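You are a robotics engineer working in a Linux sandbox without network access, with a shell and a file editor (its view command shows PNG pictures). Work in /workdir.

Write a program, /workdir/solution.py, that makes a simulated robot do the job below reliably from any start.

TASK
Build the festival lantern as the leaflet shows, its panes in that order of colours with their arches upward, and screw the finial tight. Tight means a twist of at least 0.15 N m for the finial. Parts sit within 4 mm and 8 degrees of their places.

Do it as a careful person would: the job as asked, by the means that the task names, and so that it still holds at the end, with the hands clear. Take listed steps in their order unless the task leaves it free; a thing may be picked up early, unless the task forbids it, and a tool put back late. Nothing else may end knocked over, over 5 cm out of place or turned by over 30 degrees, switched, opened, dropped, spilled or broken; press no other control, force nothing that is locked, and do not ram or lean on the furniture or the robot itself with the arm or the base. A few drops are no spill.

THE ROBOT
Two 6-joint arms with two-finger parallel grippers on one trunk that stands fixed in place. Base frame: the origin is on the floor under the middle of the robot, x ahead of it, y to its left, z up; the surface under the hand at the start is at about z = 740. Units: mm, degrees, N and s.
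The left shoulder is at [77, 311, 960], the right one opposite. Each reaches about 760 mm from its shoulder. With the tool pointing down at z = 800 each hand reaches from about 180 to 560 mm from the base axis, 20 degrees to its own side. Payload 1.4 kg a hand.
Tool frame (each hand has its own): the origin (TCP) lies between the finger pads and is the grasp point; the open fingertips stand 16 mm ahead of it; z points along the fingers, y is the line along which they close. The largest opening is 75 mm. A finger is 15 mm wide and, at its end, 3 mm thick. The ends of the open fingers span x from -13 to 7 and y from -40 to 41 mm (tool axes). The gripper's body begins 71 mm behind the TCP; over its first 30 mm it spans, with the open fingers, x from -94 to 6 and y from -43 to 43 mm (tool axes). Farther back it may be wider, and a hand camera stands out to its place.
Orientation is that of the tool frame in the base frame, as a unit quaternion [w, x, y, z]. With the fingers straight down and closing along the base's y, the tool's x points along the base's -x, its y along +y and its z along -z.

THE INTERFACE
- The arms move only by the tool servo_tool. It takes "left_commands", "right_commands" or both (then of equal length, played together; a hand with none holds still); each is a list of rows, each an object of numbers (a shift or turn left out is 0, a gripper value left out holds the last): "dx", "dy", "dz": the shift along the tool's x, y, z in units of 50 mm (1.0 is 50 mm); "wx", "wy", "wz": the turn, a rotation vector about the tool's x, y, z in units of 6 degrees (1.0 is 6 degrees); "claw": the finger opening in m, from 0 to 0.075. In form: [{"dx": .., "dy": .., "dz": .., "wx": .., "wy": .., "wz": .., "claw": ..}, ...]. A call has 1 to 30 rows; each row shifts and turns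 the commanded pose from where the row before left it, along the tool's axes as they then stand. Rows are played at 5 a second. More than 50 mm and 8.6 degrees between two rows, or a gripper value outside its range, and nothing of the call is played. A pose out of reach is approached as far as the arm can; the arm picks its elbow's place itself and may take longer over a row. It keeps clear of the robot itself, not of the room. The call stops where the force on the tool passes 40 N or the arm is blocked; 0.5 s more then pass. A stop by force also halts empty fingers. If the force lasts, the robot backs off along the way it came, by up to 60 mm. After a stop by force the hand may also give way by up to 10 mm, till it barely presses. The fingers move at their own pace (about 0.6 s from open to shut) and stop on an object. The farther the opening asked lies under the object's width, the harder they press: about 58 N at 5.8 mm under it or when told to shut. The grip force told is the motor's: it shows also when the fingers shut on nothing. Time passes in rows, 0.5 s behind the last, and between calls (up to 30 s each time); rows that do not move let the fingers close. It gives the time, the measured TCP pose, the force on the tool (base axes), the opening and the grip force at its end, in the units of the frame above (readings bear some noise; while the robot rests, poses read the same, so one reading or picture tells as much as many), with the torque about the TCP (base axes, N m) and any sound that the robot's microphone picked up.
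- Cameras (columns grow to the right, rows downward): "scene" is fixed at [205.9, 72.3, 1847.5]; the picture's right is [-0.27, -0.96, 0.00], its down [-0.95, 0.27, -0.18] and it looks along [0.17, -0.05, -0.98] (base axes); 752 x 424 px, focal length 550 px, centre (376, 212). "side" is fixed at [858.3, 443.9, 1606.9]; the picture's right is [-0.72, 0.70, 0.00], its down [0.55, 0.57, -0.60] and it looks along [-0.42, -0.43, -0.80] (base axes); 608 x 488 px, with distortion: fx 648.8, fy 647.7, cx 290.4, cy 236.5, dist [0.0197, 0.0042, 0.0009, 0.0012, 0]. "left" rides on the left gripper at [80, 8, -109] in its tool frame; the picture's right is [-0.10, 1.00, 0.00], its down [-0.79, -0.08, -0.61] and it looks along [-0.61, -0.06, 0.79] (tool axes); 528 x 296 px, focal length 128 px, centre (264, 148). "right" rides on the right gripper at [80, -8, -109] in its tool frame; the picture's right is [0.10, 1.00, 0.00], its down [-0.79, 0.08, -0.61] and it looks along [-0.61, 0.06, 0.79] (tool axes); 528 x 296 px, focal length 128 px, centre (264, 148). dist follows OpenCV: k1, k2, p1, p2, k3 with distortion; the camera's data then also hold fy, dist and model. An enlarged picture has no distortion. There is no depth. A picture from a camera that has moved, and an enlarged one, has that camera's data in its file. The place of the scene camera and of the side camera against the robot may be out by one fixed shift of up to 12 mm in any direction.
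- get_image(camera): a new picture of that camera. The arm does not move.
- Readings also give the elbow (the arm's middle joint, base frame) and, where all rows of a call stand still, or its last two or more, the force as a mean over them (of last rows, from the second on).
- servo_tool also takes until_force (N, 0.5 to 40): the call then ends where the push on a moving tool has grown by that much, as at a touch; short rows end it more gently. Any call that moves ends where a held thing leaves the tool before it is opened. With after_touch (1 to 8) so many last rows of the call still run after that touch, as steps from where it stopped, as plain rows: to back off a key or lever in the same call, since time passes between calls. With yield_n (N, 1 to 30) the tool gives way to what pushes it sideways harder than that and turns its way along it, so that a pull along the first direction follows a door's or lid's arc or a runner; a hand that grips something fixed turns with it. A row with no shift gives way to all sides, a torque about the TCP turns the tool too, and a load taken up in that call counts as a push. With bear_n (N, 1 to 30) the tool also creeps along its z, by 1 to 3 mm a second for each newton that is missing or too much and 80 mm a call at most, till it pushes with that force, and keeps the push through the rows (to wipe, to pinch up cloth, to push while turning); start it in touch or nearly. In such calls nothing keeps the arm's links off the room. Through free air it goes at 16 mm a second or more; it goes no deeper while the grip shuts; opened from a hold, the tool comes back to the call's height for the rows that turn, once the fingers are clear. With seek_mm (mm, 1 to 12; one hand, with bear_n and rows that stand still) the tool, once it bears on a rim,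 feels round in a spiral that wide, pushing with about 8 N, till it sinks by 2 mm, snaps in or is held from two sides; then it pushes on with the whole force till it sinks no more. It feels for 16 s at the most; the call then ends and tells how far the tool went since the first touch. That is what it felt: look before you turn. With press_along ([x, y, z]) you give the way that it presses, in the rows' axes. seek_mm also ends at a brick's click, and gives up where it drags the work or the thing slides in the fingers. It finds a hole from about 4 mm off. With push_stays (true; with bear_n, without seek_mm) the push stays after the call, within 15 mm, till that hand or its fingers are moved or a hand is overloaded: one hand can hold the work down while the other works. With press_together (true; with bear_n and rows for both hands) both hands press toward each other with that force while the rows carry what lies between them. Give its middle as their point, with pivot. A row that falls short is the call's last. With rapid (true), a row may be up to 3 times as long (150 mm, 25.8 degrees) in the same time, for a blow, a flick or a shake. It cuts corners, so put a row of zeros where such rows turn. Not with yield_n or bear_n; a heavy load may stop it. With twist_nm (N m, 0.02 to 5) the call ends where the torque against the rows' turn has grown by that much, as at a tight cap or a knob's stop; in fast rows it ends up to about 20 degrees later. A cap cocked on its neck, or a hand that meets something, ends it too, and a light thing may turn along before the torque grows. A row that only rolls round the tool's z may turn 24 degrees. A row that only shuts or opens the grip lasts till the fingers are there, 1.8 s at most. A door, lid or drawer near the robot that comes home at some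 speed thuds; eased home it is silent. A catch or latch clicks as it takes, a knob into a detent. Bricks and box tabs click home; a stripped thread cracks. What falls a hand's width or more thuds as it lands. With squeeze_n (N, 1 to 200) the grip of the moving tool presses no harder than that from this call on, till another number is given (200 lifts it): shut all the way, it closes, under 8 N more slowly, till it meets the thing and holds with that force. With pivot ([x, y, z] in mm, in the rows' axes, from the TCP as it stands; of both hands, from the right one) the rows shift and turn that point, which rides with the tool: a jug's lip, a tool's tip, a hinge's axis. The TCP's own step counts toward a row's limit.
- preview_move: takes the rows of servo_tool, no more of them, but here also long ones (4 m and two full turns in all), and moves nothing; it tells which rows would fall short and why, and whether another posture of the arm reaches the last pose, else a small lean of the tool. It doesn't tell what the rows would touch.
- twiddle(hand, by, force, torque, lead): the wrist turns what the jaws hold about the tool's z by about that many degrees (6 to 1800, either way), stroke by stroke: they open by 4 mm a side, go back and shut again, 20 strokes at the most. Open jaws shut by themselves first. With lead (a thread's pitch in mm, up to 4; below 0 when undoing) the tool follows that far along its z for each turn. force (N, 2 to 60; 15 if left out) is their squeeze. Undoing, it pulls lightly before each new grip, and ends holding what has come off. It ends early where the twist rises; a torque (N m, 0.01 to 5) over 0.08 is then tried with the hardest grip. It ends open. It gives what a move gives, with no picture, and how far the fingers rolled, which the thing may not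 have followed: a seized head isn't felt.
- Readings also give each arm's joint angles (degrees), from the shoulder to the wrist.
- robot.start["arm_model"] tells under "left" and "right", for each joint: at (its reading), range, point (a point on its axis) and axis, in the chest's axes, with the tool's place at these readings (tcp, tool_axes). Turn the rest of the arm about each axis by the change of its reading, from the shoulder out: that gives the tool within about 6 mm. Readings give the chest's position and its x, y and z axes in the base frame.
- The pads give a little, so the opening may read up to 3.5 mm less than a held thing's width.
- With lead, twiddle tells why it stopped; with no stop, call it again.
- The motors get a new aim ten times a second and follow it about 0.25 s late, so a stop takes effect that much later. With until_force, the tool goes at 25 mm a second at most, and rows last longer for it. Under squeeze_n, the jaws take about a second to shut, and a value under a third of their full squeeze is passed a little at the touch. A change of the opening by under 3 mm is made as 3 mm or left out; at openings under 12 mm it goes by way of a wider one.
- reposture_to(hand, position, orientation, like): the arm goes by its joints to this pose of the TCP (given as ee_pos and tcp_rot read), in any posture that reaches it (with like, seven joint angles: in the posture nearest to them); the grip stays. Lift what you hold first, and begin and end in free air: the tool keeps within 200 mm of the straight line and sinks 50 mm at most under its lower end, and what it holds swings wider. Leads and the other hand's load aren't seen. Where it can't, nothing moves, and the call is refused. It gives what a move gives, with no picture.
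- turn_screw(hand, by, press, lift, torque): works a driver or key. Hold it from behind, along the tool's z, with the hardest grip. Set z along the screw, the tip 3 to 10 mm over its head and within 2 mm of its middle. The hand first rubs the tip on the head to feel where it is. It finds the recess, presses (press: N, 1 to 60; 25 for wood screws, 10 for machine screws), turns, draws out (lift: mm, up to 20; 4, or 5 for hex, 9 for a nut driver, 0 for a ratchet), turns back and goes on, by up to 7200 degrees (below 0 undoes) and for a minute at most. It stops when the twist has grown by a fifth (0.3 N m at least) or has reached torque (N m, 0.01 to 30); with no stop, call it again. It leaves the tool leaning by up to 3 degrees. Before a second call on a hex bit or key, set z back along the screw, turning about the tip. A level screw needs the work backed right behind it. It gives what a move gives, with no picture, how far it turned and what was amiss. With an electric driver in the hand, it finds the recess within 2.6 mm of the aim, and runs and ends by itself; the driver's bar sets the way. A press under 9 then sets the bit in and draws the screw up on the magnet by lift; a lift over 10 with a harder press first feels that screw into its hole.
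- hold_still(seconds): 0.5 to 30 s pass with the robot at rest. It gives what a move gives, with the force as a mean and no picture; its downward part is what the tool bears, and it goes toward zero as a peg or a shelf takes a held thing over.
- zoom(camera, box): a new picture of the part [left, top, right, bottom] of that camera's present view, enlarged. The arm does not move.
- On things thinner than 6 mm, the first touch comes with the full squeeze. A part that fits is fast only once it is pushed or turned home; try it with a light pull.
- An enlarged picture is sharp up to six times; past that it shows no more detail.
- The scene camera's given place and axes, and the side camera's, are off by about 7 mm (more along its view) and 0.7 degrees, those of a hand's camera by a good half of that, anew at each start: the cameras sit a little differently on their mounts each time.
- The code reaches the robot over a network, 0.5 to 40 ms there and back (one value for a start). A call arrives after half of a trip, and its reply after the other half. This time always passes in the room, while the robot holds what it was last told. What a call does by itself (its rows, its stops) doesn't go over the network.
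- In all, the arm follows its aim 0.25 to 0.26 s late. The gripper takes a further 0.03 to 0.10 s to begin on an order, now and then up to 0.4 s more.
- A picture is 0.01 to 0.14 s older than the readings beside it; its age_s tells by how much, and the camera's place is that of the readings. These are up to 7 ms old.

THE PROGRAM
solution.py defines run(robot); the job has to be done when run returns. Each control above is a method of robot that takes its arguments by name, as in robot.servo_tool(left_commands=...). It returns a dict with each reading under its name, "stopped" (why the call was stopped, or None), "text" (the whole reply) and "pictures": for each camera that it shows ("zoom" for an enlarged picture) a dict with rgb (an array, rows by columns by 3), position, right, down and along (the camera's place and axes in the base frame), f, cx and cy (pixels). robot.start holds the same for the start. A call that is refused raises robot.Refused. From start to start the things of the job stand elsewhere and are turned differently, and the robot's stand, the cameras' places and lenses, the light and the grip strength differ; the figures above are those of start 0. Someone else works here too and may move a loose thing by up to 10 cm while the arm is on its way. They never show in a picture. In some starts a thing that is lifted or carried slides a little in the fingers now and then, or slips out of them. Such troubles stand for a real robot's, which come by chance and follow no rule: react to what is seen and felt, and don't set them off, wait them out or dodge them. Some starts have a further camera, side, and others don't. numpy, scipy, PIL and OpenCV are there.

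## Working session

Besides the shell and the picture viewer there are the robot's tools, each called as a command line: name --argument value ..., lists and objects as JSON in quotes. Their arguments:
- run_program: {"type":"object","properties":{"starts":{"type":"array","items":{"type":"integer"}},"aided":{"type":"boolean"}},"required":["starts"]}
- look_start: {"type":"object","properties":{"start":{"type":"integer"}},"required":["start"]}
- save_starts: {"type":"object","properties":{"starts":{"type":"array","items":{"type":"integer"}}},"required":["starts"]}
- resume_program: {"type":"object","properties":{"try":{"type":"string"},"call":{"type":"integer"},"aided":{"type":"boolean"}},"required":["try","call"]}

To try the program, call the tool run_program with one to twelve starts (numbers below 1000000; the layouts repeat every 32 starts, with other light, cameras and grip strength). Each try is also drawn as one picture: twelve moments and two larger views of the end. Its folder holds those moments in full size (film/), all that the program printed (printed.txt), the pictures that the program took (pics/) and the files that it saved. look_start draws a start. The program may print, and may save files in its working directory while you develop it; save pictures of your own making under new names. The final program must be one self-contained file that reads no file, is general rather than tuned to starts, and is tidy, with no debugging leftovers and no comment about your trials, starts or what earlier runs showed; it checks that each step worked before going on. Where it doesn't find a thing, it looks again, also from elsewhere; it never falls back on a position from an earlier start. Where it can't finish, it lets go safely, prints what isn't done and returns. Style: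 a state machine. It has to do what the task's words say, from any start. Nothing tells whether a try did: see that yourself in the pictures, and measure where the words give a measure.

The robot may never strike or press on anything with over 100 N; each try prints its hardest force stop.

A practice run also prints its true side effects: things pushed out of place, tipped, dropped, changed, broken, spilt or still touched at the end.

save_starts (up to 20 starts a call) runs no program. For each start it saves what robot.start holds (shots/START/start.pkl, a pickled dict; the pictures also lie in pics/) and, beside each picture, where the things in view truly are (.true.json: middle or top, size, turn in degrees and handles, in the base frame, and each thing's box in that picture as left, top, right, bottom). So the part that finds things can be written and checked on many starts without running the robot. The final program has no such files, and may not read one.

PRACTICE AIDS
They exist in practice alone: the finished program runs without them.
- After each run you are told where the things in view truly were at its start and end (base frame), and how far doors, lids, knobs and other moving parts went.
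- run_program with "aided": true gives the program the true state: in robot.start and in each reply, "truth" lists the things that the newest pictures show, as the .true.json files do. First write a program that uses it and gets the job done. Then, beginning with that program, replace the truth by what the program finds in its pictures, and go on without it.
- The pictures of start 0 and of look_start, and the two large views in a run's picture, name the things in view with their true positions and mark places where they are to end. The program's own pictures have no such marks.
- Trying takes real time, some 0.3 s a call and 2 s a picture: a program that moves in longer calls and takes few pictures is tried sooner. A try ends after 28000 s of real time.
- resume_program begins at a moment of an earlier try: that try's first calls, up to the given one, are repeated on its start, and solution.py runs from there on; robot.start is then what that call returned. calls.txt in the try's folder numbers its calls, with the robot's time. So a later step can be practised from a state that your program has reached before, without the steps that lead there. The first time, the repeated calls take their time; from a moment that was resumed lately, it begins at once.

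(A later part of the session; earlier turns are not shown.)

```bash
cd /workdir && cat build.sh && wc -l src/*.py devlog.py
```

```text
#!/bin/bash
# build.sh [extra files | checkpoint.pkl]: dev build ; build.sh final : final build
cd /workdir
if [ "$1" = final ]; then cat $(ls src/*.py | LC_ALL=C sort) > solution.py; else
cat $(ls src/*.py | LC_ALL=C sort) devlog.py > solution.py
for f in "$@"; do case $f in *.pkl) echo "_CK = '$(base64 -w0 $f)'" >> solution.py;; *) cat $f >> solution.py;; esac; done
fi
python3 -m py_compile solution.py && wc -l solution.py
    21 src/a_head.py
   112 src/b2_colours.py
   118 src/b_geom.py
   154 src/c_solids.py
   197 src/d_vision.py
    84 src/e_kit.py
    56 src/f_linkage.py
   374 src/g_find.py
   244 src/h_arm.py
    78 src/i_room.py
   418 src/j_plan.py
   727 src/k_job.py
   145 devlog.py
  2728 total
```

```bash
cd /workdir && sed -n 1,400p src/k_job.py
```

```text
# ---------------------------------------------------------------------------- the job

class State(enum.Enum):
    (SURVEY, CHOOSE, EXAMINE, PLAN, FETCH, CARRY, FIT, RELEASE, CHECK, THREAD, REACH, REGRIP, RUN_DOWN, TIGHTEN,
     RECOVER, SEARCH, NUDGE, FINISH, GIVE_UP, END) = range(20)


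@dataclasses.dataclass(eq=False)
class Step:
    """What the leaflet asks for at one spot, and the part that sits there."""
    name: str
    spot: Spot
    part: Part = None
    delays: int = 0     # how often it has been left for later

    @property
    def turn(self):
        """Sorts the steps as the leaflet does, and among pillars or panes puts those last that have been left."""
        kind = 'pane' if self.name in PANE_COLOURS else self.name
        return ('holder', 'candle', 'pillar', 'pane', 'ring', 'dome', 'bead', 'finial').index(kind), self.delays


def leaflet(room, shoulder):
    """The steps in the leaflet's order. Among pillars and among panes, those farthest from a shoulder come first."""
    def far_first(steps):
        return sorted(steps, key=lambda step: -norm(step.spot.T[:2, 3] - shoulder[:2]))

    base, kit = room.base, {part.name: part for part in room.parts}
    pillars = [Step('pillar', Spot(pose(polar(SOCKET_RADIUS, angle, FLOOR_Z)), 12, 0.2, base)) for angle in range(30, 360, 60)]
    panes = [Step(PANE_COLOURS[angle // 60 % 3], Spot(spun(angle, polar(SLOT_RADIUS, angle, FLOOR_Z)), 12, 0.4, base,
                                                      [[15 * UP, polar(aside, angle, 19)] for aside in (18, -18)]))
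             for angle in range(0, 360, 60)]
    return [Step('holder', Spot(pose(FLOOR_Z * UP), 4.4, 0.5, base)),
            Step('candle', Spot(pose(8 * UP), 8, 0.5, kit['holder'])),
            *far_first(pillars), *far_first(panes),
            Step('ring', Spot(pose(106 * UP), 16, 1.5, base)),
            Step('dome', Spot(pose(5 * UP), 7, 1.2, kit['ring'])),
            Step('bead', Spot(pose(68 * UP), 22, 0.4, kit['dome'])),
            Step('finial', Spot(pose(88.6 * UP), 0, 0.3, kit['dome']))]


class Job:
    LOOSE = ('dome', 'ring', 'candle', 'holder', 'bead', 'finial')
    PATIENCE = 14   # how many setbacks one step may have
    SEATED = 82.5   # the finial's height on the dome when it is down on the bead
    TIGHT = 0.24    # N m: what the leaflet asks for, and a share for the joints' friction
    LIGHT_PUSH, FIRM_PUSH = 6.0, 22.0   # N: they keep the dome from turning along with the finial
    SEAT_PUSH = 3.5     # N: it keeps a pillar down in its socket while the fingers let go

    def __init__(self, robot):
        self.robot = robot
        self.arms = [Arm(robot, side) for side in ('left', 'right')]
        self.overhead = Eye(robot, 'scene')
        self.room = self.steps = self.step = self.part = None
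        self.arm = self.witness = None          # the arm that works, and the other one if it looks on
        self.take = self.put = self.asides = None
        self.doubtful, self.blanks = [], []     # parts that have to be looked for, and places where one was not found
        self.setbacks = self.misfits = self.progress = 0
        self.hold = self.ends = None            # how the hand holds the finial, and how far it can swing round it
        self.angle, self.trim, self.heights, self.dragged = 0.0, np.zeros(3), [], False

    def run(self, state=State.SURVEY):
        last_resort = {State.GIVE_UP: State.FINISH, State.FINISH: State.END}
        while state is not State.END:
            if self.setbacks > self.PATIENCE and state not in last_resort:
                state = State.GIVE_UP
            try:
                state = getattr(self, state.name.lower())()
            except (Setback, self.robot.Refused, ArithmeticError, ValueError) as setback:
                print(f'Setback: {setback}')
                self.setbacks += 1
                state = last_resort.get(state, State.RECOVER)

    # looking

    def scene(self, *without):
        return self.room.scene(*without) + [body for arm in self.arms for body in (arm.tool, arm.eye.body)]

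    def onlookers(self, arm, point):
        """The arms whose cameras have a near view of a point: this one, and the other if it watches the lantern."""
        return [arm] + [self.witness] * (self.witness not in (None, arm) and norm(point[:2]) < 130)

    def observe(self, arm, focus, radius, parts=None, coarse=False, wobble=1.0):
        """Looks through the hands' cameras, and corrects the poses of the hands and of some parts."""
        parts, base = parts or {}, self.room.base
        doubt, scene, onlookers = arm.doubt(wobble), self.scene(), self.onlookers(arm, focus)
        marks = self.room.fixtures + [part for part in self.room.parts if part.steady and part not in parts]
        views = [arm.eye.look()] + [each.eye.zoom(focus, radius) for each in onlookers]
        pixels = math.sqrt(np.trace(doubt[:3, :3])) + 3 * math.sqrt(np.trace(doubt[3:, 3:]))
        Match(views[:1], scene, {arm.tool: doubt}, [each for each in (24, 16, 10, 6) if each < 3 * pixels] + [4], marks)
        if coarse:
            Match(views[1:], scene, parts, [20, 14, 9], list(parts), 4.0)
        if Match(views[:1], scene, {base: [1, 1, 0.01, 0.01, 0.01, 1]}, [4], [base]).support()[1] < 0.6:
            Match(views[:1], scene, {base: [15, 15, 0.01, 0.01, 0.01, 8]}, [24, 16, 10, 6, 4], [base])
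        free = {arm.tool: doubt, base: [0.5, 0.5, 0.01, 0.01, 0.01, 0.3], **parts}
        free.update({each.tool: [0.2, 0.2, 0.2, 0.04, 0.04, 0.04] for each in onlookers[1:]})
        match = Match(views, scene, free, [7, 5, 4], marks + list(parts))
        arm.learn(arm.tool.T, match.doubt(arm.tool))
        return views, match

    def calibrate(self, arm):
        """Finds where a hand's camera sits, from the fingertips, and gets a first idea of the arm's faults."""
        for place, tilt, swing in (((370, 200, 960), 25, 0), ((400, 130, 930), 35, 25), ((380, 200, 920), 15, -20)):
            self.travel(arm, self.posture(arm, place, tilt, swing), 50)
            if not arm.ready:
                self.observe(arm, arm.tool.T[:3, 3], 100)
                tips = Body('fingertips', arm.tool.solids[2::3], parent=arm.tool)
                view = arm.eye.zoom(carry(arm.tool.T, [-10, 0, 0]), 42)
                Match([view], self.scene(), {arm.eye.body: [3.5, 3.5, 3.5, 0.35, 0.35, 0.35]},
                      [24, 16, 10, 6, 4], [tips], 3.0)
                arm.forget()
                arm.ready = True
            self.observe(arm, np.zeros(3), 110)

    def sight(self, part, shift):
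        """Looks at a resting part that may be off by so much."""
        if part.steady:
            doubt = part.doubt((0.25, 0.25, 0.1), 0.6, about=np.zeros(3))
        elif part.perched:
            doubt = part.doubt((shift, shift, 0.4), 0.6, 1.5)
        else:
            doubt = part.doubt((shift, shift, 0.25), 0.15, 2 * shift)
        views, match = self.observe(self.arm, part.centre, part.radius + 22 + 3 * shift, {part: doubt}, shift >= 3)
        others = self.scene(part)
        if belied(part, views[1], others) if part.steady else not borne_out(part, match, views[1:], others):
            raise Setback(f'the {part.name} is not where it was')

    def watch(self, wobble=1.0):
        """Looks at the part in the hand, and at what it goes onto. Gives its shift from its seat."""
        arm, part, bearer, before = self.arm, self.part, self.put.spot.parent, self.part.T
        onlookers = self.onlookers(arm, part.centre)
        parts = {part: part.doubt_in_hand(1.2 * len(onlookers))}
        while isinstance(bearer, Part) and norm(part.world[:3, 3] - self.put.seat[:3, 3]) < 60:
            parts[bearer] = bearer.doubt((0.7, 0.7, 0.1), 0.1)
            bearer = bearer.parent
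        _, match = self.observe(arm, part.world[:3, 3], max(40, 0.8 * part.radius + 15), parts, wobble=wobble)
        if not arm.grips(self.put.grip.width):
            raise Setback(f'the {part.name} has left the fingers')
        faint = part.name == 'bead' or (self.put.grip.width < 10 and len(onlookers) == 1)   # white on white, or edge on
        if not faint and (match.support(part)[1] < 0.6 or part.slide_from(before) > 2):
            views = [each.eye.zoom(part.centre, part.radius + 25) for each in onlookers]
            if not find_in_hand(views, part, self.scene(part), before):
                raise Setback(f'the {part.name} is not to be seen in the hand')
            if part.slide_from(before) > 7:
                raise Setback(f'the {part.name} has slid in the fingers')
        return part.world[:3, 3] - self.put.seat[:3, 3]

    def lift(self):
        """How high the highest point of the held part's foot is over its seat."""
        height = self.watch(2)[2]
        return height + self.part.half_width * norm(np.cross(self.part.world[:3, 2], self.put.seat[:3, 2]))

    def take_stock(self, view):
        """Notes the parts that a view does not show where they ought to be, as far as a hand can still get at them."""
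        roofed = any(step.part for step in self.steps if step.name == 'ring')
        for part in self.room.parts:
            covered = (roofed and part.parent) or any(other.parent is part for other in self.room.parts)
            if not covered and part not in self.doubtful and belied(part, view, self.scene(part)):
                self.doubtful.append(part)

    def overview(self):
        """Enlarged pictures of the table from above, with the arms out of the way."""
        for arm in self.arms:
            self.park(arm)
        self.overhead.look()
        middles = (-40, 230), (-40, -60), (-40, -350), (190, -350), (190, 150), (-40, -560)
        return [self.overhead.zoom((x, y, 20), 215) for x, y in middles]

    def vantages(self):
        """Further sets of pictures of the table, from the hands' cameras in one place after another."""
        for arm, place in itertools.product(self.arms[::-1], ((430, 130, 1020), (450, 400, 1000), (300, 150, 1020))):
            self.employ(arm)
            self.travel(arm, self.posture(arm, place, 15), 75)
            self.observe(arm, np.zeros(3), 110, wobble=3)
            x, y, _ = arm.eye.body.world[:3, 3]
            yield [arm.eye.zoom((x + ahead, y + aside, 0), 130) for ahead in (20, 220) for aside in (-110, 110)]

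    def locate(self, part, overview):
        """Searches the whole table for a part."""
        ruled_out = [a for a, b in itertools.combinations(self.blanks, 2) if norm(a - b) < 15]
        for views in itertools.chain([overview], self.vantages()):
            if find_part(views, part, self.scene(part), ruled_out):
                return
        self.blanks = []
        raise Setback(f'the {part.name} is not to be seen')

    # moving

    def posture(self, arm, place, tilt, swing=0):
        """The joint angles for a place in the robot's frame (on the arm's own side), with the hand tilted outward."""
        place = np.multiply(place, [1, arm.outward, 1])
        rotation = turn([0, 0, heading(place - arm.linkage.root) - swing * arm.outward]) @ DOWN @ turn([0, -tilt, 0])
        return arm.linkage.solve(pose(place, rotation)) + arm.faults[:6]

    def partner(self, arm):
        return self.arms[arm is self.arms[0]]

    def travel(self, arm, joints, gap=None):
        way = route(self.room, arm, joints, arm.gap if gap is None else max(gap, arm.gap))
        if arm is self.arm and self.witness and arm.distance(way, self.witness) < ELBOW_ROOM:
            self.park(self.witness)
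        arm.follow(way, gap)

    def park(self, arm):
        joints = self.posture(arm, (190, 500, 1000), 0)
        if arm is self.witness:
            self.witness = None
        if np.abs(joints - arm.joints).max() > 6:
            self.travel(arm, joints)

    def employ(self, arm):
        """Makes an arm the one that works."""
        for each in self.arms:
            if not each.ready:
                self.park(self.partner(each))
                self.calibrate(each)
        if arm is not self.arm:
            self.park(self.partner(arm))
            self.arm, self.witness = arm, None

    def post_witness(self):
        """Brings the other hand's camera to where it sees the work from the side."""
        other = self.partner(self.arm)
        joints = None if self.witness else lookout(self.room, other, self.arm)
        if joints is not None:
            self.travel(other, joints, 75)
            for wobble in (3, 1):
                self.observe(other, np.zeros(3), 110, wobble=wobble)
            self.witness = other

    def bring(self, shift, free=True, push=0.0):
        """Moves the held part to a shift from its seat. The hand turns only where that is worth it."""
        arm, goal = self.arm, shifted(self.put.seat, shift)
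        if not free or apart(goal, self.part.world)[1] < 0.8:
            arm.glide(shifted(arm.tool.T, (goal - self.part.world)[:3, 3]), 4, free, push)
        else:
            arm.glide(goal @ inverse(self.part.T), 4, free, push)

    def steer(self, shift, within):
        """Brings the held part to a shift from its seat, and corrects it by sight."""
        for _ in range(7):
            self.bring(shift)
            off = self.watch(2) - shift
            if norm(off[:2]) < within and abs(off[2]) < 2:
                break

    def restance(self, stance, spot, grip=None):
        stance = Planner(self.room, self.arms, self.part, True).stance(stance.arm, grip or stance.grip, spot)
        if not stance:
            raise Setback(f'the hand has no room for the {self.part.name}')
        return stance

    def source(self, part):
        """The spot that a part is taken from."""
        spot = self.step.spot
        if norm(part.world[:3, 3] - spot.world[:3, 3]) < spot.mouth + 5:
            return Spot(part.world, spot.mouth, ways=spot.ways if spot.slot else None)
        standing = part.name in PANE_COLOURS + ('pillar',) and part.world[2, 2] > 0.9
        return Spot(part.world, 12 * standing, swivels=part.name == 'pillar' and abs(part.world[2, 2]) < 0.5)

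    def holding(self):
        """The grip as it truly is."""
        return dataclasses.replace(self.put.grip, T=inverse(self.part.T))

    def book(self, spot):
        """Notes that the part sits at a spot."""
        part = self.part
        part.T = spot.nearest(part)
        doubt = part.doubt((spot.play, spot.play, 0.1), 0.15, 1, np.zeros(3))
        views, _ = self.observe(self.arm, part.centre, part.radius + 20, {part: doubt})
        part.steady, part.known, part.perched = True, True, False
        part.attach(spot.parent)
        for step in self.steps:
            if step.spot is spot:
                step.part = part
        self.take_stock(views[0])

    def unbook(self, part):
        """Notes that it is no longer sure where a part is."""
        part.attach(None)
        part.steady = part.known = False
        for step in self.steps:
            if step.part is part:
                step.part = None

    def open_spots(self, part):
        """The spots in the lantern and the stands that would take a part."""
        return [step.spot for step in self.steps if step.name == part.name and not step.part] + free_stands(self.room, part)

    # the states

    def survey(self):
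        eye, seen = self.overhead, self.overhead.body.T
        eye.body.T = inverse(find_board(eye.look(), 749)) @ seen
        self.settle_board(seen)
        views = self.overview()
        Match([eye.wide], self.room.scene(), {eye.body: [25, 25, 25, 1.5, 1.5, 1.5]}, [14, 8, 5])
        Match(views, self.room.scene(), {eye.body: [10, 10, 10, 0.6, 0.6, 0.6]}, [6, 4])
        self.settle_board(seen)
        for T in PANE_STANDS:
            panes = [Part(colour, T, True) for colour in PANE_COLOURS]
            self.room.parts.append(max(panes, key=lambda pane: evidence(views[:1], pane, self.room.fixtures)[0]))
        loose = [Part(name) for name in self.LOOSE]
        for part in loose:
            if find_part(views, part, self.scene()):
                self.room.parts.append(part)
        for part in loose:
            if part not in self.room.parts:
                self.locate(part, [])
                self.room.parts.append(part)
        self.steps = leaflet(self.room, carry(self.arms[0].foot, self.arms[0].linkage.root))
        return State.CHOOSE

    def settle_board(self, seen):
        board = seen @ inverse(self.overhead.body.T)
        board = spun(heading(board[:3, 0]), board[:3, 3])
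        self.room = Room(board, find_leaflet(self.overhead.wide))
        self.room.parts = [Part('pillar', T, True) for T in PILLAR_STANDS]
        for arm in self.arms:
            arm.board = board
            arm.locate()

    def choose(self):
        if self.doubtful:
            self.part = self.doubtful.pop(0)
            return State.EXAMINE
        done = sum(step.part is not None for step in self.steps)
        if done > self.progress:
            self.progress, self.setbacks = done, max(0, self.setbacks - 5)
        step = min((step for step in self.steps if step.part is None), key=lambda step: step.turn, default=None)
        if step is not self.step:
            self.step, self.part, self.take, self.misfits = step, None, None, 0
            self.asides, self.room.mishaps = itertools.cycle((0, 0, 1.2, -1.2, 2.2, -2.2)), []
        return State.PLAN if step else State.FINISH

    def examine(self):
        """Works out from two sides how the part lies."""
        part, views = self.part, []
        self.unbook(part)
        place = part.centre
        arms = sorted(self.arms, key=lambda arm: norm(carry(arm.foot, arm.linkage.root) - place) - 70 * (arm is self.arm))
        arm, posts = max(((arm, viewpoints(self.room, arm, part)) for arm in arms), key=lambda pair: len(pair[1]))
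        self.employ(arm)
        for joints in sorted(posts, key=lambda joints: np.abs(joints - arm.joints).max()):
            self.travel(arm, joints)
            views.append(self.observe(arm, place, part.radius + 32, wobble=2)[0][1].kept())
        spots = [spot for spot in self.open_spots(part) if norm(carry(spot.world, part.middle) - place) < 45]
        if not (views and find_near(views, part, self.room.scene(part), [spot.world for spot in spots])):
            self.blanks.append(place)
            self.setbacks += 1
            return State.SEARCH
        part.known, self.blanks = True, []
        for spot in spots:
            if spot.holds(part) and part.name != 'finial':
                self.book(spot)
        return State.CHOOSE

    def plan(self):
        goal = self.step.spot
        if self.arm and self.arm.load:
            held = dataclasses.replace(self.put, grip=self.holding(), cost=0.0)
            _, _, put = Planner(self.room, self.arms, self.part, True).next_move([held], goal, self.misfits < 2)
            if not put:
                raise Setback(f'the {self.part.name} cannot be put anywhere as it is held')
            self.put = put
            return State.CARRY
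        used = [step.part for step in self.steps]
        parts = sorted((part for part in self.room.parts if part.name == self.step.name and part not in used),
                       key=lambda part: part.known + part.steady * (1000 + part.T[0, 3] + 0.1 * part.T[1, 3]))
        if not parts[0].known:
            self.part = parts[0]
            return State.EXAMINE
        best = (np.inf, None, None)
        for k, part in enumerate(part for part in parts if part.known):
            if best[1] and (k > 1 or not self.part.steady):
                break
            for part.T in part.guises():
                planner = Planner(self.room, self.arms, part)
                move = planner.next_move(planner.takes(self.source(part)), goal)
                if move[0] < best[0] - 1:
                    best, self.part, guise = move, part, part.T
        if best[0] > 3 * DETOUR:
            self.step.delays += 1
            if self.step.delays == 1:
                return State.CHOOSE
        if not best[1]:
            self.part = parts[0]
            return State.NUDGE
        _, self.take, self.put = best
        self.part.T, self.misfits = guise, 0
        return State.FETCH

    def fetch(self):
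        arm, part, grip = self.take.arm, self.part, self.take.grip
        self.employ(arm)
        near = arm.joints_for(shifted(self.take.tool, self.take.back))
        above = raised(arm, near, 40)
        self.travel(arm, near if above is None else above, self.take.opening)
```

```bash
cd /workdir && sed -n 400,730p src/k_job.py
```

```text
        self.travel(arm, near if above is None else above, self.take.opening)
        self.sight(part, 5 if part.steady else 3)
        take = self.take = self.restance(self.take, self.source(part))
        self.travel(arm, arm.joints_for(shifted(take.tool, take.back)))
        hold = take.offset @ grip.T
        self.sight(part, 1.5)
        for _ in range(6):
            arm.glide(part.world @ hold)
            self.sight(part, 1)
            off = to_step(inverse(part.world @ hold) @ arm.tool.T)
            if abs(off[1]) < 0.8 and norm(off[:3]) < (1.1 if grip.edgewise else 1.8):
                break
        if grip.scrape:
            arm.glide(shifted(part.world @ hold, -2.5 * UP), 4, False)
        arm.shut(grip.squeeze)
        if not arm.grips(grip.width):
            arm.open(take.opening)
            arm.glide(shifted(arm.tool.T, take.back))
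            raise Setback(f'the fingers have missed the {part.name}')
        part.T = part.T @ take.offset
        part.attach(arm.tool)
        part.T = part.pinched(part.T, inverse(grip.T))
        arm.load, part.steady, part.perched, part.known = part, False, False, False
        start = arm.tool.T
        for shift in take.way:
            arm.glide(shifted(start, shift), 5, shift is take.way[-1])
        self.watch()
        return State.CARRY

    def carry(self):
        put = self.put = self.restance(self.put, self.put.spot, self.holding())
        self.travel(self.arm, self.arm.joints_for(shifted(put.tool, put.way[-1])))
        if put.spot.parent:
            self.post_witness()
        self.watch()
        return State.FIT

    def fit(self):
        put = self.put
        mouth = put.spot.mouth - put.short
        trial = max(mouth - 4, 0)
        if put.spot.slot:
            self.steer(put.way[-1], 1.0)
        for _ in range(6):
            aside = next(self.asides) if mouth else 0
            sight = unit((self.part.world - self.arm.eye.body.world)[:3, 3] * [1, 1, 0])
            self.steer(put.way[0] + aside * sight, 0.9 if put.spot.parent or mouth else 3)
            if not mouth:
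                break
            self.bring(trial * UP + aside * sight, False)
            if self.lift() < (trial + mouth) / 2 + 0.4:
                break
        else:
            self.misfits += 1
            raise Setback(f'the {self.part.name} does not go in')
        if self.part.name == 'pillar' and mouth:
            self.bring(-0.7 * UP, False, self.SEAT_PUSH)
        elif not put.short:
            self.bring(-1.8 * UP * (put.seat[2, 3] < 50), False)
        if mouth and not put.short and self.lift() > 2.8:
            self.misfits += 1
            raise Setback(f'the {self.part.name} does not go home')
        return State.RELEASE

    def straighten(self):
        """Stands a seated pillar upright, for one that is let go leaning rocks and may jump from its socket."""
        arm, part, seat = self.arm, self.part, self.put.seat[:3, 3]
        for _ in range(5):
            held = carry(part.world, 70 * UP)
            part.attach(None)
            part.T = pose(seat, swing_onto(part.T[:3, 2], held - seat) @ part.T[:3, :3])
            self.observe(arm, part.centre, part.radius + 10, {part: part.doubt((0.25, 0.25, 0.15), 2, 0.1, np.zeros(3))}, wobble=2)
            axis, rotation = part.T[:3, 2], part.T[:3, :3]
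            part.attach(arm.tool)
            if angle_between(axis, UP) < 0.8:
                break
            arm.glide(pose(seat - 0.7 * UP, swing_onto(axis, UP) @ rotation) @ inverse(part.T), 4, False, self.SEAT_PUSH)

    def sway(self):
        """How far the roof stands off the middle of the base."""
        ring = next(part for part in self.room.parts if part.name == 'ring')
        return (ring.world - self.room.base.world)[:3, 3] * [1, 1, 0]

    def unsway(self):
        """Moves the hand till it no longer holds the roof aside, which makes the pillars lean."""
        for _ in range(5):
            if norm(self.sway()) < 1.8:
                break
            self.arm.glide(shifted(self.arm.tool.T, -self.sway()), 4, False)
            self.watch(2)

    def release(self):
        arm, part, put = self.arm, self.part, self.put
        if part.name == 'finial' and put.spot is self.step.spot:
            return State.THREAD
        if part.name == 'pillar' and put.spot.mouth:
            self.straighten()
        if put.seat[2, 3] > 50:
            self.unsway()
        arm.load = None
        part.attach(None)
        part.T = put.spot.nearest(part)
        arm.open(put.opening)
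        arm.glide(shifted(arm.tool.T, put.back), 8)
        return State.CHECK

    def check(self):
        part, spot = self.part, self.put.spot
        self.setbacks += 0.5 * (spot is not self.step.spot)
        if not spot.mouth:
            return State.EXAMINE
        views, match = self.observe(self.arm, part.centre, part.radius + 20, {part: part.doubt((1, 1, 2), 4)}, wobble=3)
        if not (borne_out(part, match, views[1:], self.scene(part)) and spot.holds(part)):
            part.T = spot.world
            raise Setback(f'the {part.name} does not sit in its place')
        self.book(spot)
        return State.CHOOSE

    def stroke(self, angles, push=0.0, free=False):
        """Swings the hand through these angles about the lantern's axis, ending with this push."""
        centre = self.room.base.world[:3, 3] * [1, 1, 0] + self.part.world[2, 3] * UP + self.trim
        way = self.arm.joints_for(np.array([spun(angle, centre) @ self.hold for angle in angles]))
        self.arm.follow(list(way), free=free, push=push)
        self.angle = angles[-1]

    def swing(self, goal, push=0.0, free=False):
        self.stroke(np.linspace(self.angle, goal, math.ceil(abs(goal - self.angle) / 6 + 0.01) + 1)[1:], push, free)

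    def watch_roof(self):
        """Looks at the finial on its stud, and at how the roof is swayed and twisted. Tells whether the finial shows."""
        finial = self.part
        dome, ring = finial.parent, finial.parent.parent
        finial.T = pose(finial.T[2, 3] * UP)
        parts = {finial: finial.doubt((0.3, 0.3, 0.8), 0.5), dome: dome.doubt((0.4, 0.4, 0.1), 0.1),
                 ring: ring.doubt((1.2, 1.2, 0.1), 0.1, 2.5)}
        return self.observe(self.arm, finial.world[:3, 3] - 15 * UP, 60, parts, wobble=2)[1].shows(finial)

    def centre_roof(self):
        """Looks, and trims the hand's way so that it does not hold the roof aside."""
        self.watch_roof()
        self.trim = self.trim - 0.6 * self.sway()

    def twist(self):
        """How far the roof is turned against the base."""
        return wrap(heading(self.part.parent.parent.T[:3, 0]), 60)

    def ease(self):
        """Lets the roof come back to the middle and square, takes the push off and opens the fingers."""
        for _ in range(6):
            if self.twist() > -2.5:
                break
            self.swing(self.angle + min(5, -self.twist()), self.arm.push)
            self.centre_roof()
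        self.trim = np.zeros(3)
        for _ in range(4):
            self.stroke([self.angle] * math.ceil(self.arm.push / 3 + 1))
            self.centre_roof()
            if norm(self.sway()) < 2.2:
                break
        self.arm.open(STROKE_OPENING)
        self.trim = np.zeros(3)

    def thread(self):
        """Starts the thread, in the grip that has brought the finial."""
        arm, part, dome = self.arm, self.part, self.put.spot.parent
        self.park(self.partner(arm))
        self.hold = pose(rotation=swing_onto(part.world[:3, 2], UP) @ part.world[:3, :3]) @ inverse(part.T)
        self.angle, self.trim = 0.0, (dome.world - self.room.base.world)[:3, 3] * [1, 1, 0]
        low, high = swing_range(self.room, arm, self.put.seat[:3, 3], self.hold, self.LIGHT_PUSH)
        self.stroke([0, 0], self.LIGHT_PUSH / 2)
        self.swing(np.clip(low + 60, 0, high), self.LIGHT_PUSH / 2)
        self.swing(low, self.LIGHT_PUSH)
        self.stroke([low] * 2)
        if norm(self.watch(2)[:2]) > 2 or angle_between(part.world[:3, 2], UP) > 8:
            self.swing(high)
            raise Setback('the finial has not caught the thread')
        self.unsway()
        arm.load, self.heights, self.dragged = None, [], False
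        part.attach(dome)
        arm.open(STROKE_OPENING)
        return State.REACH

    def reach(self):
        """Brings the hand that has the longest stroke to the finial."""
        self.step_back()
        arms = [self.arm, self.partner(self.arm)]
        arm, self.hold, *self.ends = best_strokes(self.room, arms, self.part.world[:3, 3], self.FIRM_PUSH)
        self.employ(arm)
        self.angle, self.trim = 0.0, np.zeros(3)
        T = pose(self.part.world[:3, 3]) @ self.hold
        self.travel(arm, arm.joints_for(shifted(T, 36 * unit(0.5 * UP - T[:3, 2]))), STROKE_OPENING)
        self.observe(arm, self.part.centre, 60, wobble=3)
        if not self.watch_roof():
            self.part.attach(None)
            raise Setback('the finial is not on its stud')
        arm.glide(pose(self.part.world[:3, 3]) @ self.hold)
        return State.REGRIP

    def step_back(self):
        """Takes the open hand away from the finial."""
        T = self.arm.tool.T
        if norm(T[:3, 3] - self.part.centre) < 30:
            self.arm.glide(shifted(T, 32 * unit(0.5 * UP - T[:3, 2])))

    def regrip(self):
        arm, part = self.arm, self.part
        if len(self.heights) > 50:
            return State.GIVE_UP
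        self.swing(self.ends[1], free=True)
        for _ in range(4):
            if not self.watch_roof():
                raise Setback('the finial is not to be seen')
            goal = spun(self.angle, part.world[:3, 3]) @ self.hold
            if apart(arm.tool.T, goal)[0] < 1.8:
                break
            arm.glide(goal)
        self.heights.append(part.T[2, 3])
        down = self.dragged and np.mean(self.heights[-2:]) < self.SEATED + 1.5
        stalled = len(self.heights) > 7 and np.mean(self.heights[-7:-4]) - np.mean(self.heights[-3:]) < 0.4
        arm.shut(45 if down or stalled else 25)
        if not arm.grips(self.put.grip.width):
            raise Setback('the fingers have missed the finial')
        return State.TIGHTEN if down or stalled else State.RUN_DOWN

    def run_down(self):
        self.stroke([self.angle] * 2, self.LIGHT_PUSH)
        self.swing(self.ends[0], self.LIGHT_PUSH)
        self.centre_roof()
        self.dragged = self.twist() < -2
        self.ease()
        return State.REGRIP

    def tighten(self):
        arm, torques = self.arm, [0.0]
        for push in np.linspace(0, self.FIRM_PUSH, 4)[1:]:
            self.stroke([self.angle] * 3, push)
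            self.centre_roof()
        while self.angle > self.ends[0] and min(torques[-2:]) < self.TIGHT:
            self.swing(max(self.angle - (12 if torques[-1] < 0.15 else 6), self.ends[0]), self.FIRM_PUSH)
            self.centre_roof()
            torques.append(arm.twist_about(self.part.world[:3, 3]) * (self.twist() < -1.5))
        self.ease()
        if min(torques[-2:]) < self.TIGHT:
            return State.REGRIP
        print(f'The finial is tight: {np.mean(torques[-2:]):.2f} N m.')
        self.step_back()
        self.step.part = self.part
        return State.CHOOSE

    def recover(self):
        arm, part = self.arm, self.part
        if not self.steps:
            return State.SURVEY
        if not arm or not part:
            return State.CHOOSE
        self.room.mishaps.append(arm.tool.T)
        if part.name == 'finial' and part.rides_on(self.room.base):
            arm.follow([arm.joints] * 4, free=False)
            arm.open(STROKE_OPENING)
            return State.REACH
        if arm.load and not arm.grips(self.put.grip.width):
            arm.load = None
            part.attach(None)
            self.robot.hold_still(seconds=2)
            seats = [each.seat for each in (self.put, self.take) if norm((part.T - each.seat)[:2, 3]) < 12]
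            part.T = seats[0] if seats else part.resting(part.centre, part.T[:3, :3])
            return State.EXAMINE if seats else State.SEARCH
        if arm.load:
            off = part.world[:3, 3] - self.put.seat[:3, 3]
            if norm(off[:2]) < 10 and off[2] < self.put.way[-1][2]:
                start = shifted(arm.tool.T, -off[2] * UP)
                for shift in self.put.way:
                    arm.glide(shifted(start, shift), 5, False)
            return State.PLAN
        return State.EXAMINE

    def search(self):
        """Looks for the part all over the table."""
        self.locate(self.part, self.overview())
        return State.EXAMINE

    def nudge(self):
        """Pushes a part that no hand can take to where one can."""
        part = self.part
        nudge = None if part.steady else Planner(self.room, self.arms, part).best_nudge()
        if not nudge:
            raise Setback(f'no hand can bring the {part.name} to its place')
        arm, start, shift, outcome = nudge
        back = 32 * unit(UP - start[:3, 2])
        self.employ(arm)
        arm.shut(15)
        self.travel(arm, arm.joints_for(shifted(start, back)))
        self.sight(part, 1.5)
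        arm.glide(shifted(start, 4 * UP))
        self.observe(arm, part.centre, part.radius + 25)
        arm.glide(start, 4, False)
        arm.glide(shifted(start, shift), 5, False)
        part.T = outcome
        arm.glide(shifted(arm.tool.T, back - 5 * unit(shift)))
        self.setbacks += 1
        return State.EXAMINE

    def give_up(self):
        """Sets down what the hand holds."""
        arm = self.arm
        if arm and arm.load:
            planner = Planner(self.room, self.arms, self.part)
            put = next(filter(None, (planner.stance(arm, self.holding(), rest) for rest in planner.rests())), None)
            if put:
                self.travel(arm, arm.joints_for(shifted(put.tool, put.way[-1])))
            arm.play([shifted(arm.aim, -10 * k * UP) for k in range(1, 30)], until_force=6)
            arm.load = None
            self.part.attach(None)
        if arm:
            arm.open(min(arm.gap + 14, 75))
            arm.glide(shifted(arm.tool.T, 30 * unit(UP - arm.tool.T[:3, 2])))
        return State.FINISH

    def finish(self):
        missing = [step.name for step in self.steps if step.part is None] if self.steps else ['the whole lantern']
        print('Not done: ' + ', '.join(missing) if missing else 'The lantern is built.')
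        for arm in self.arms:
            self.park(arm)
        return State.END


def run(robot):
    Job(robot).run()
```

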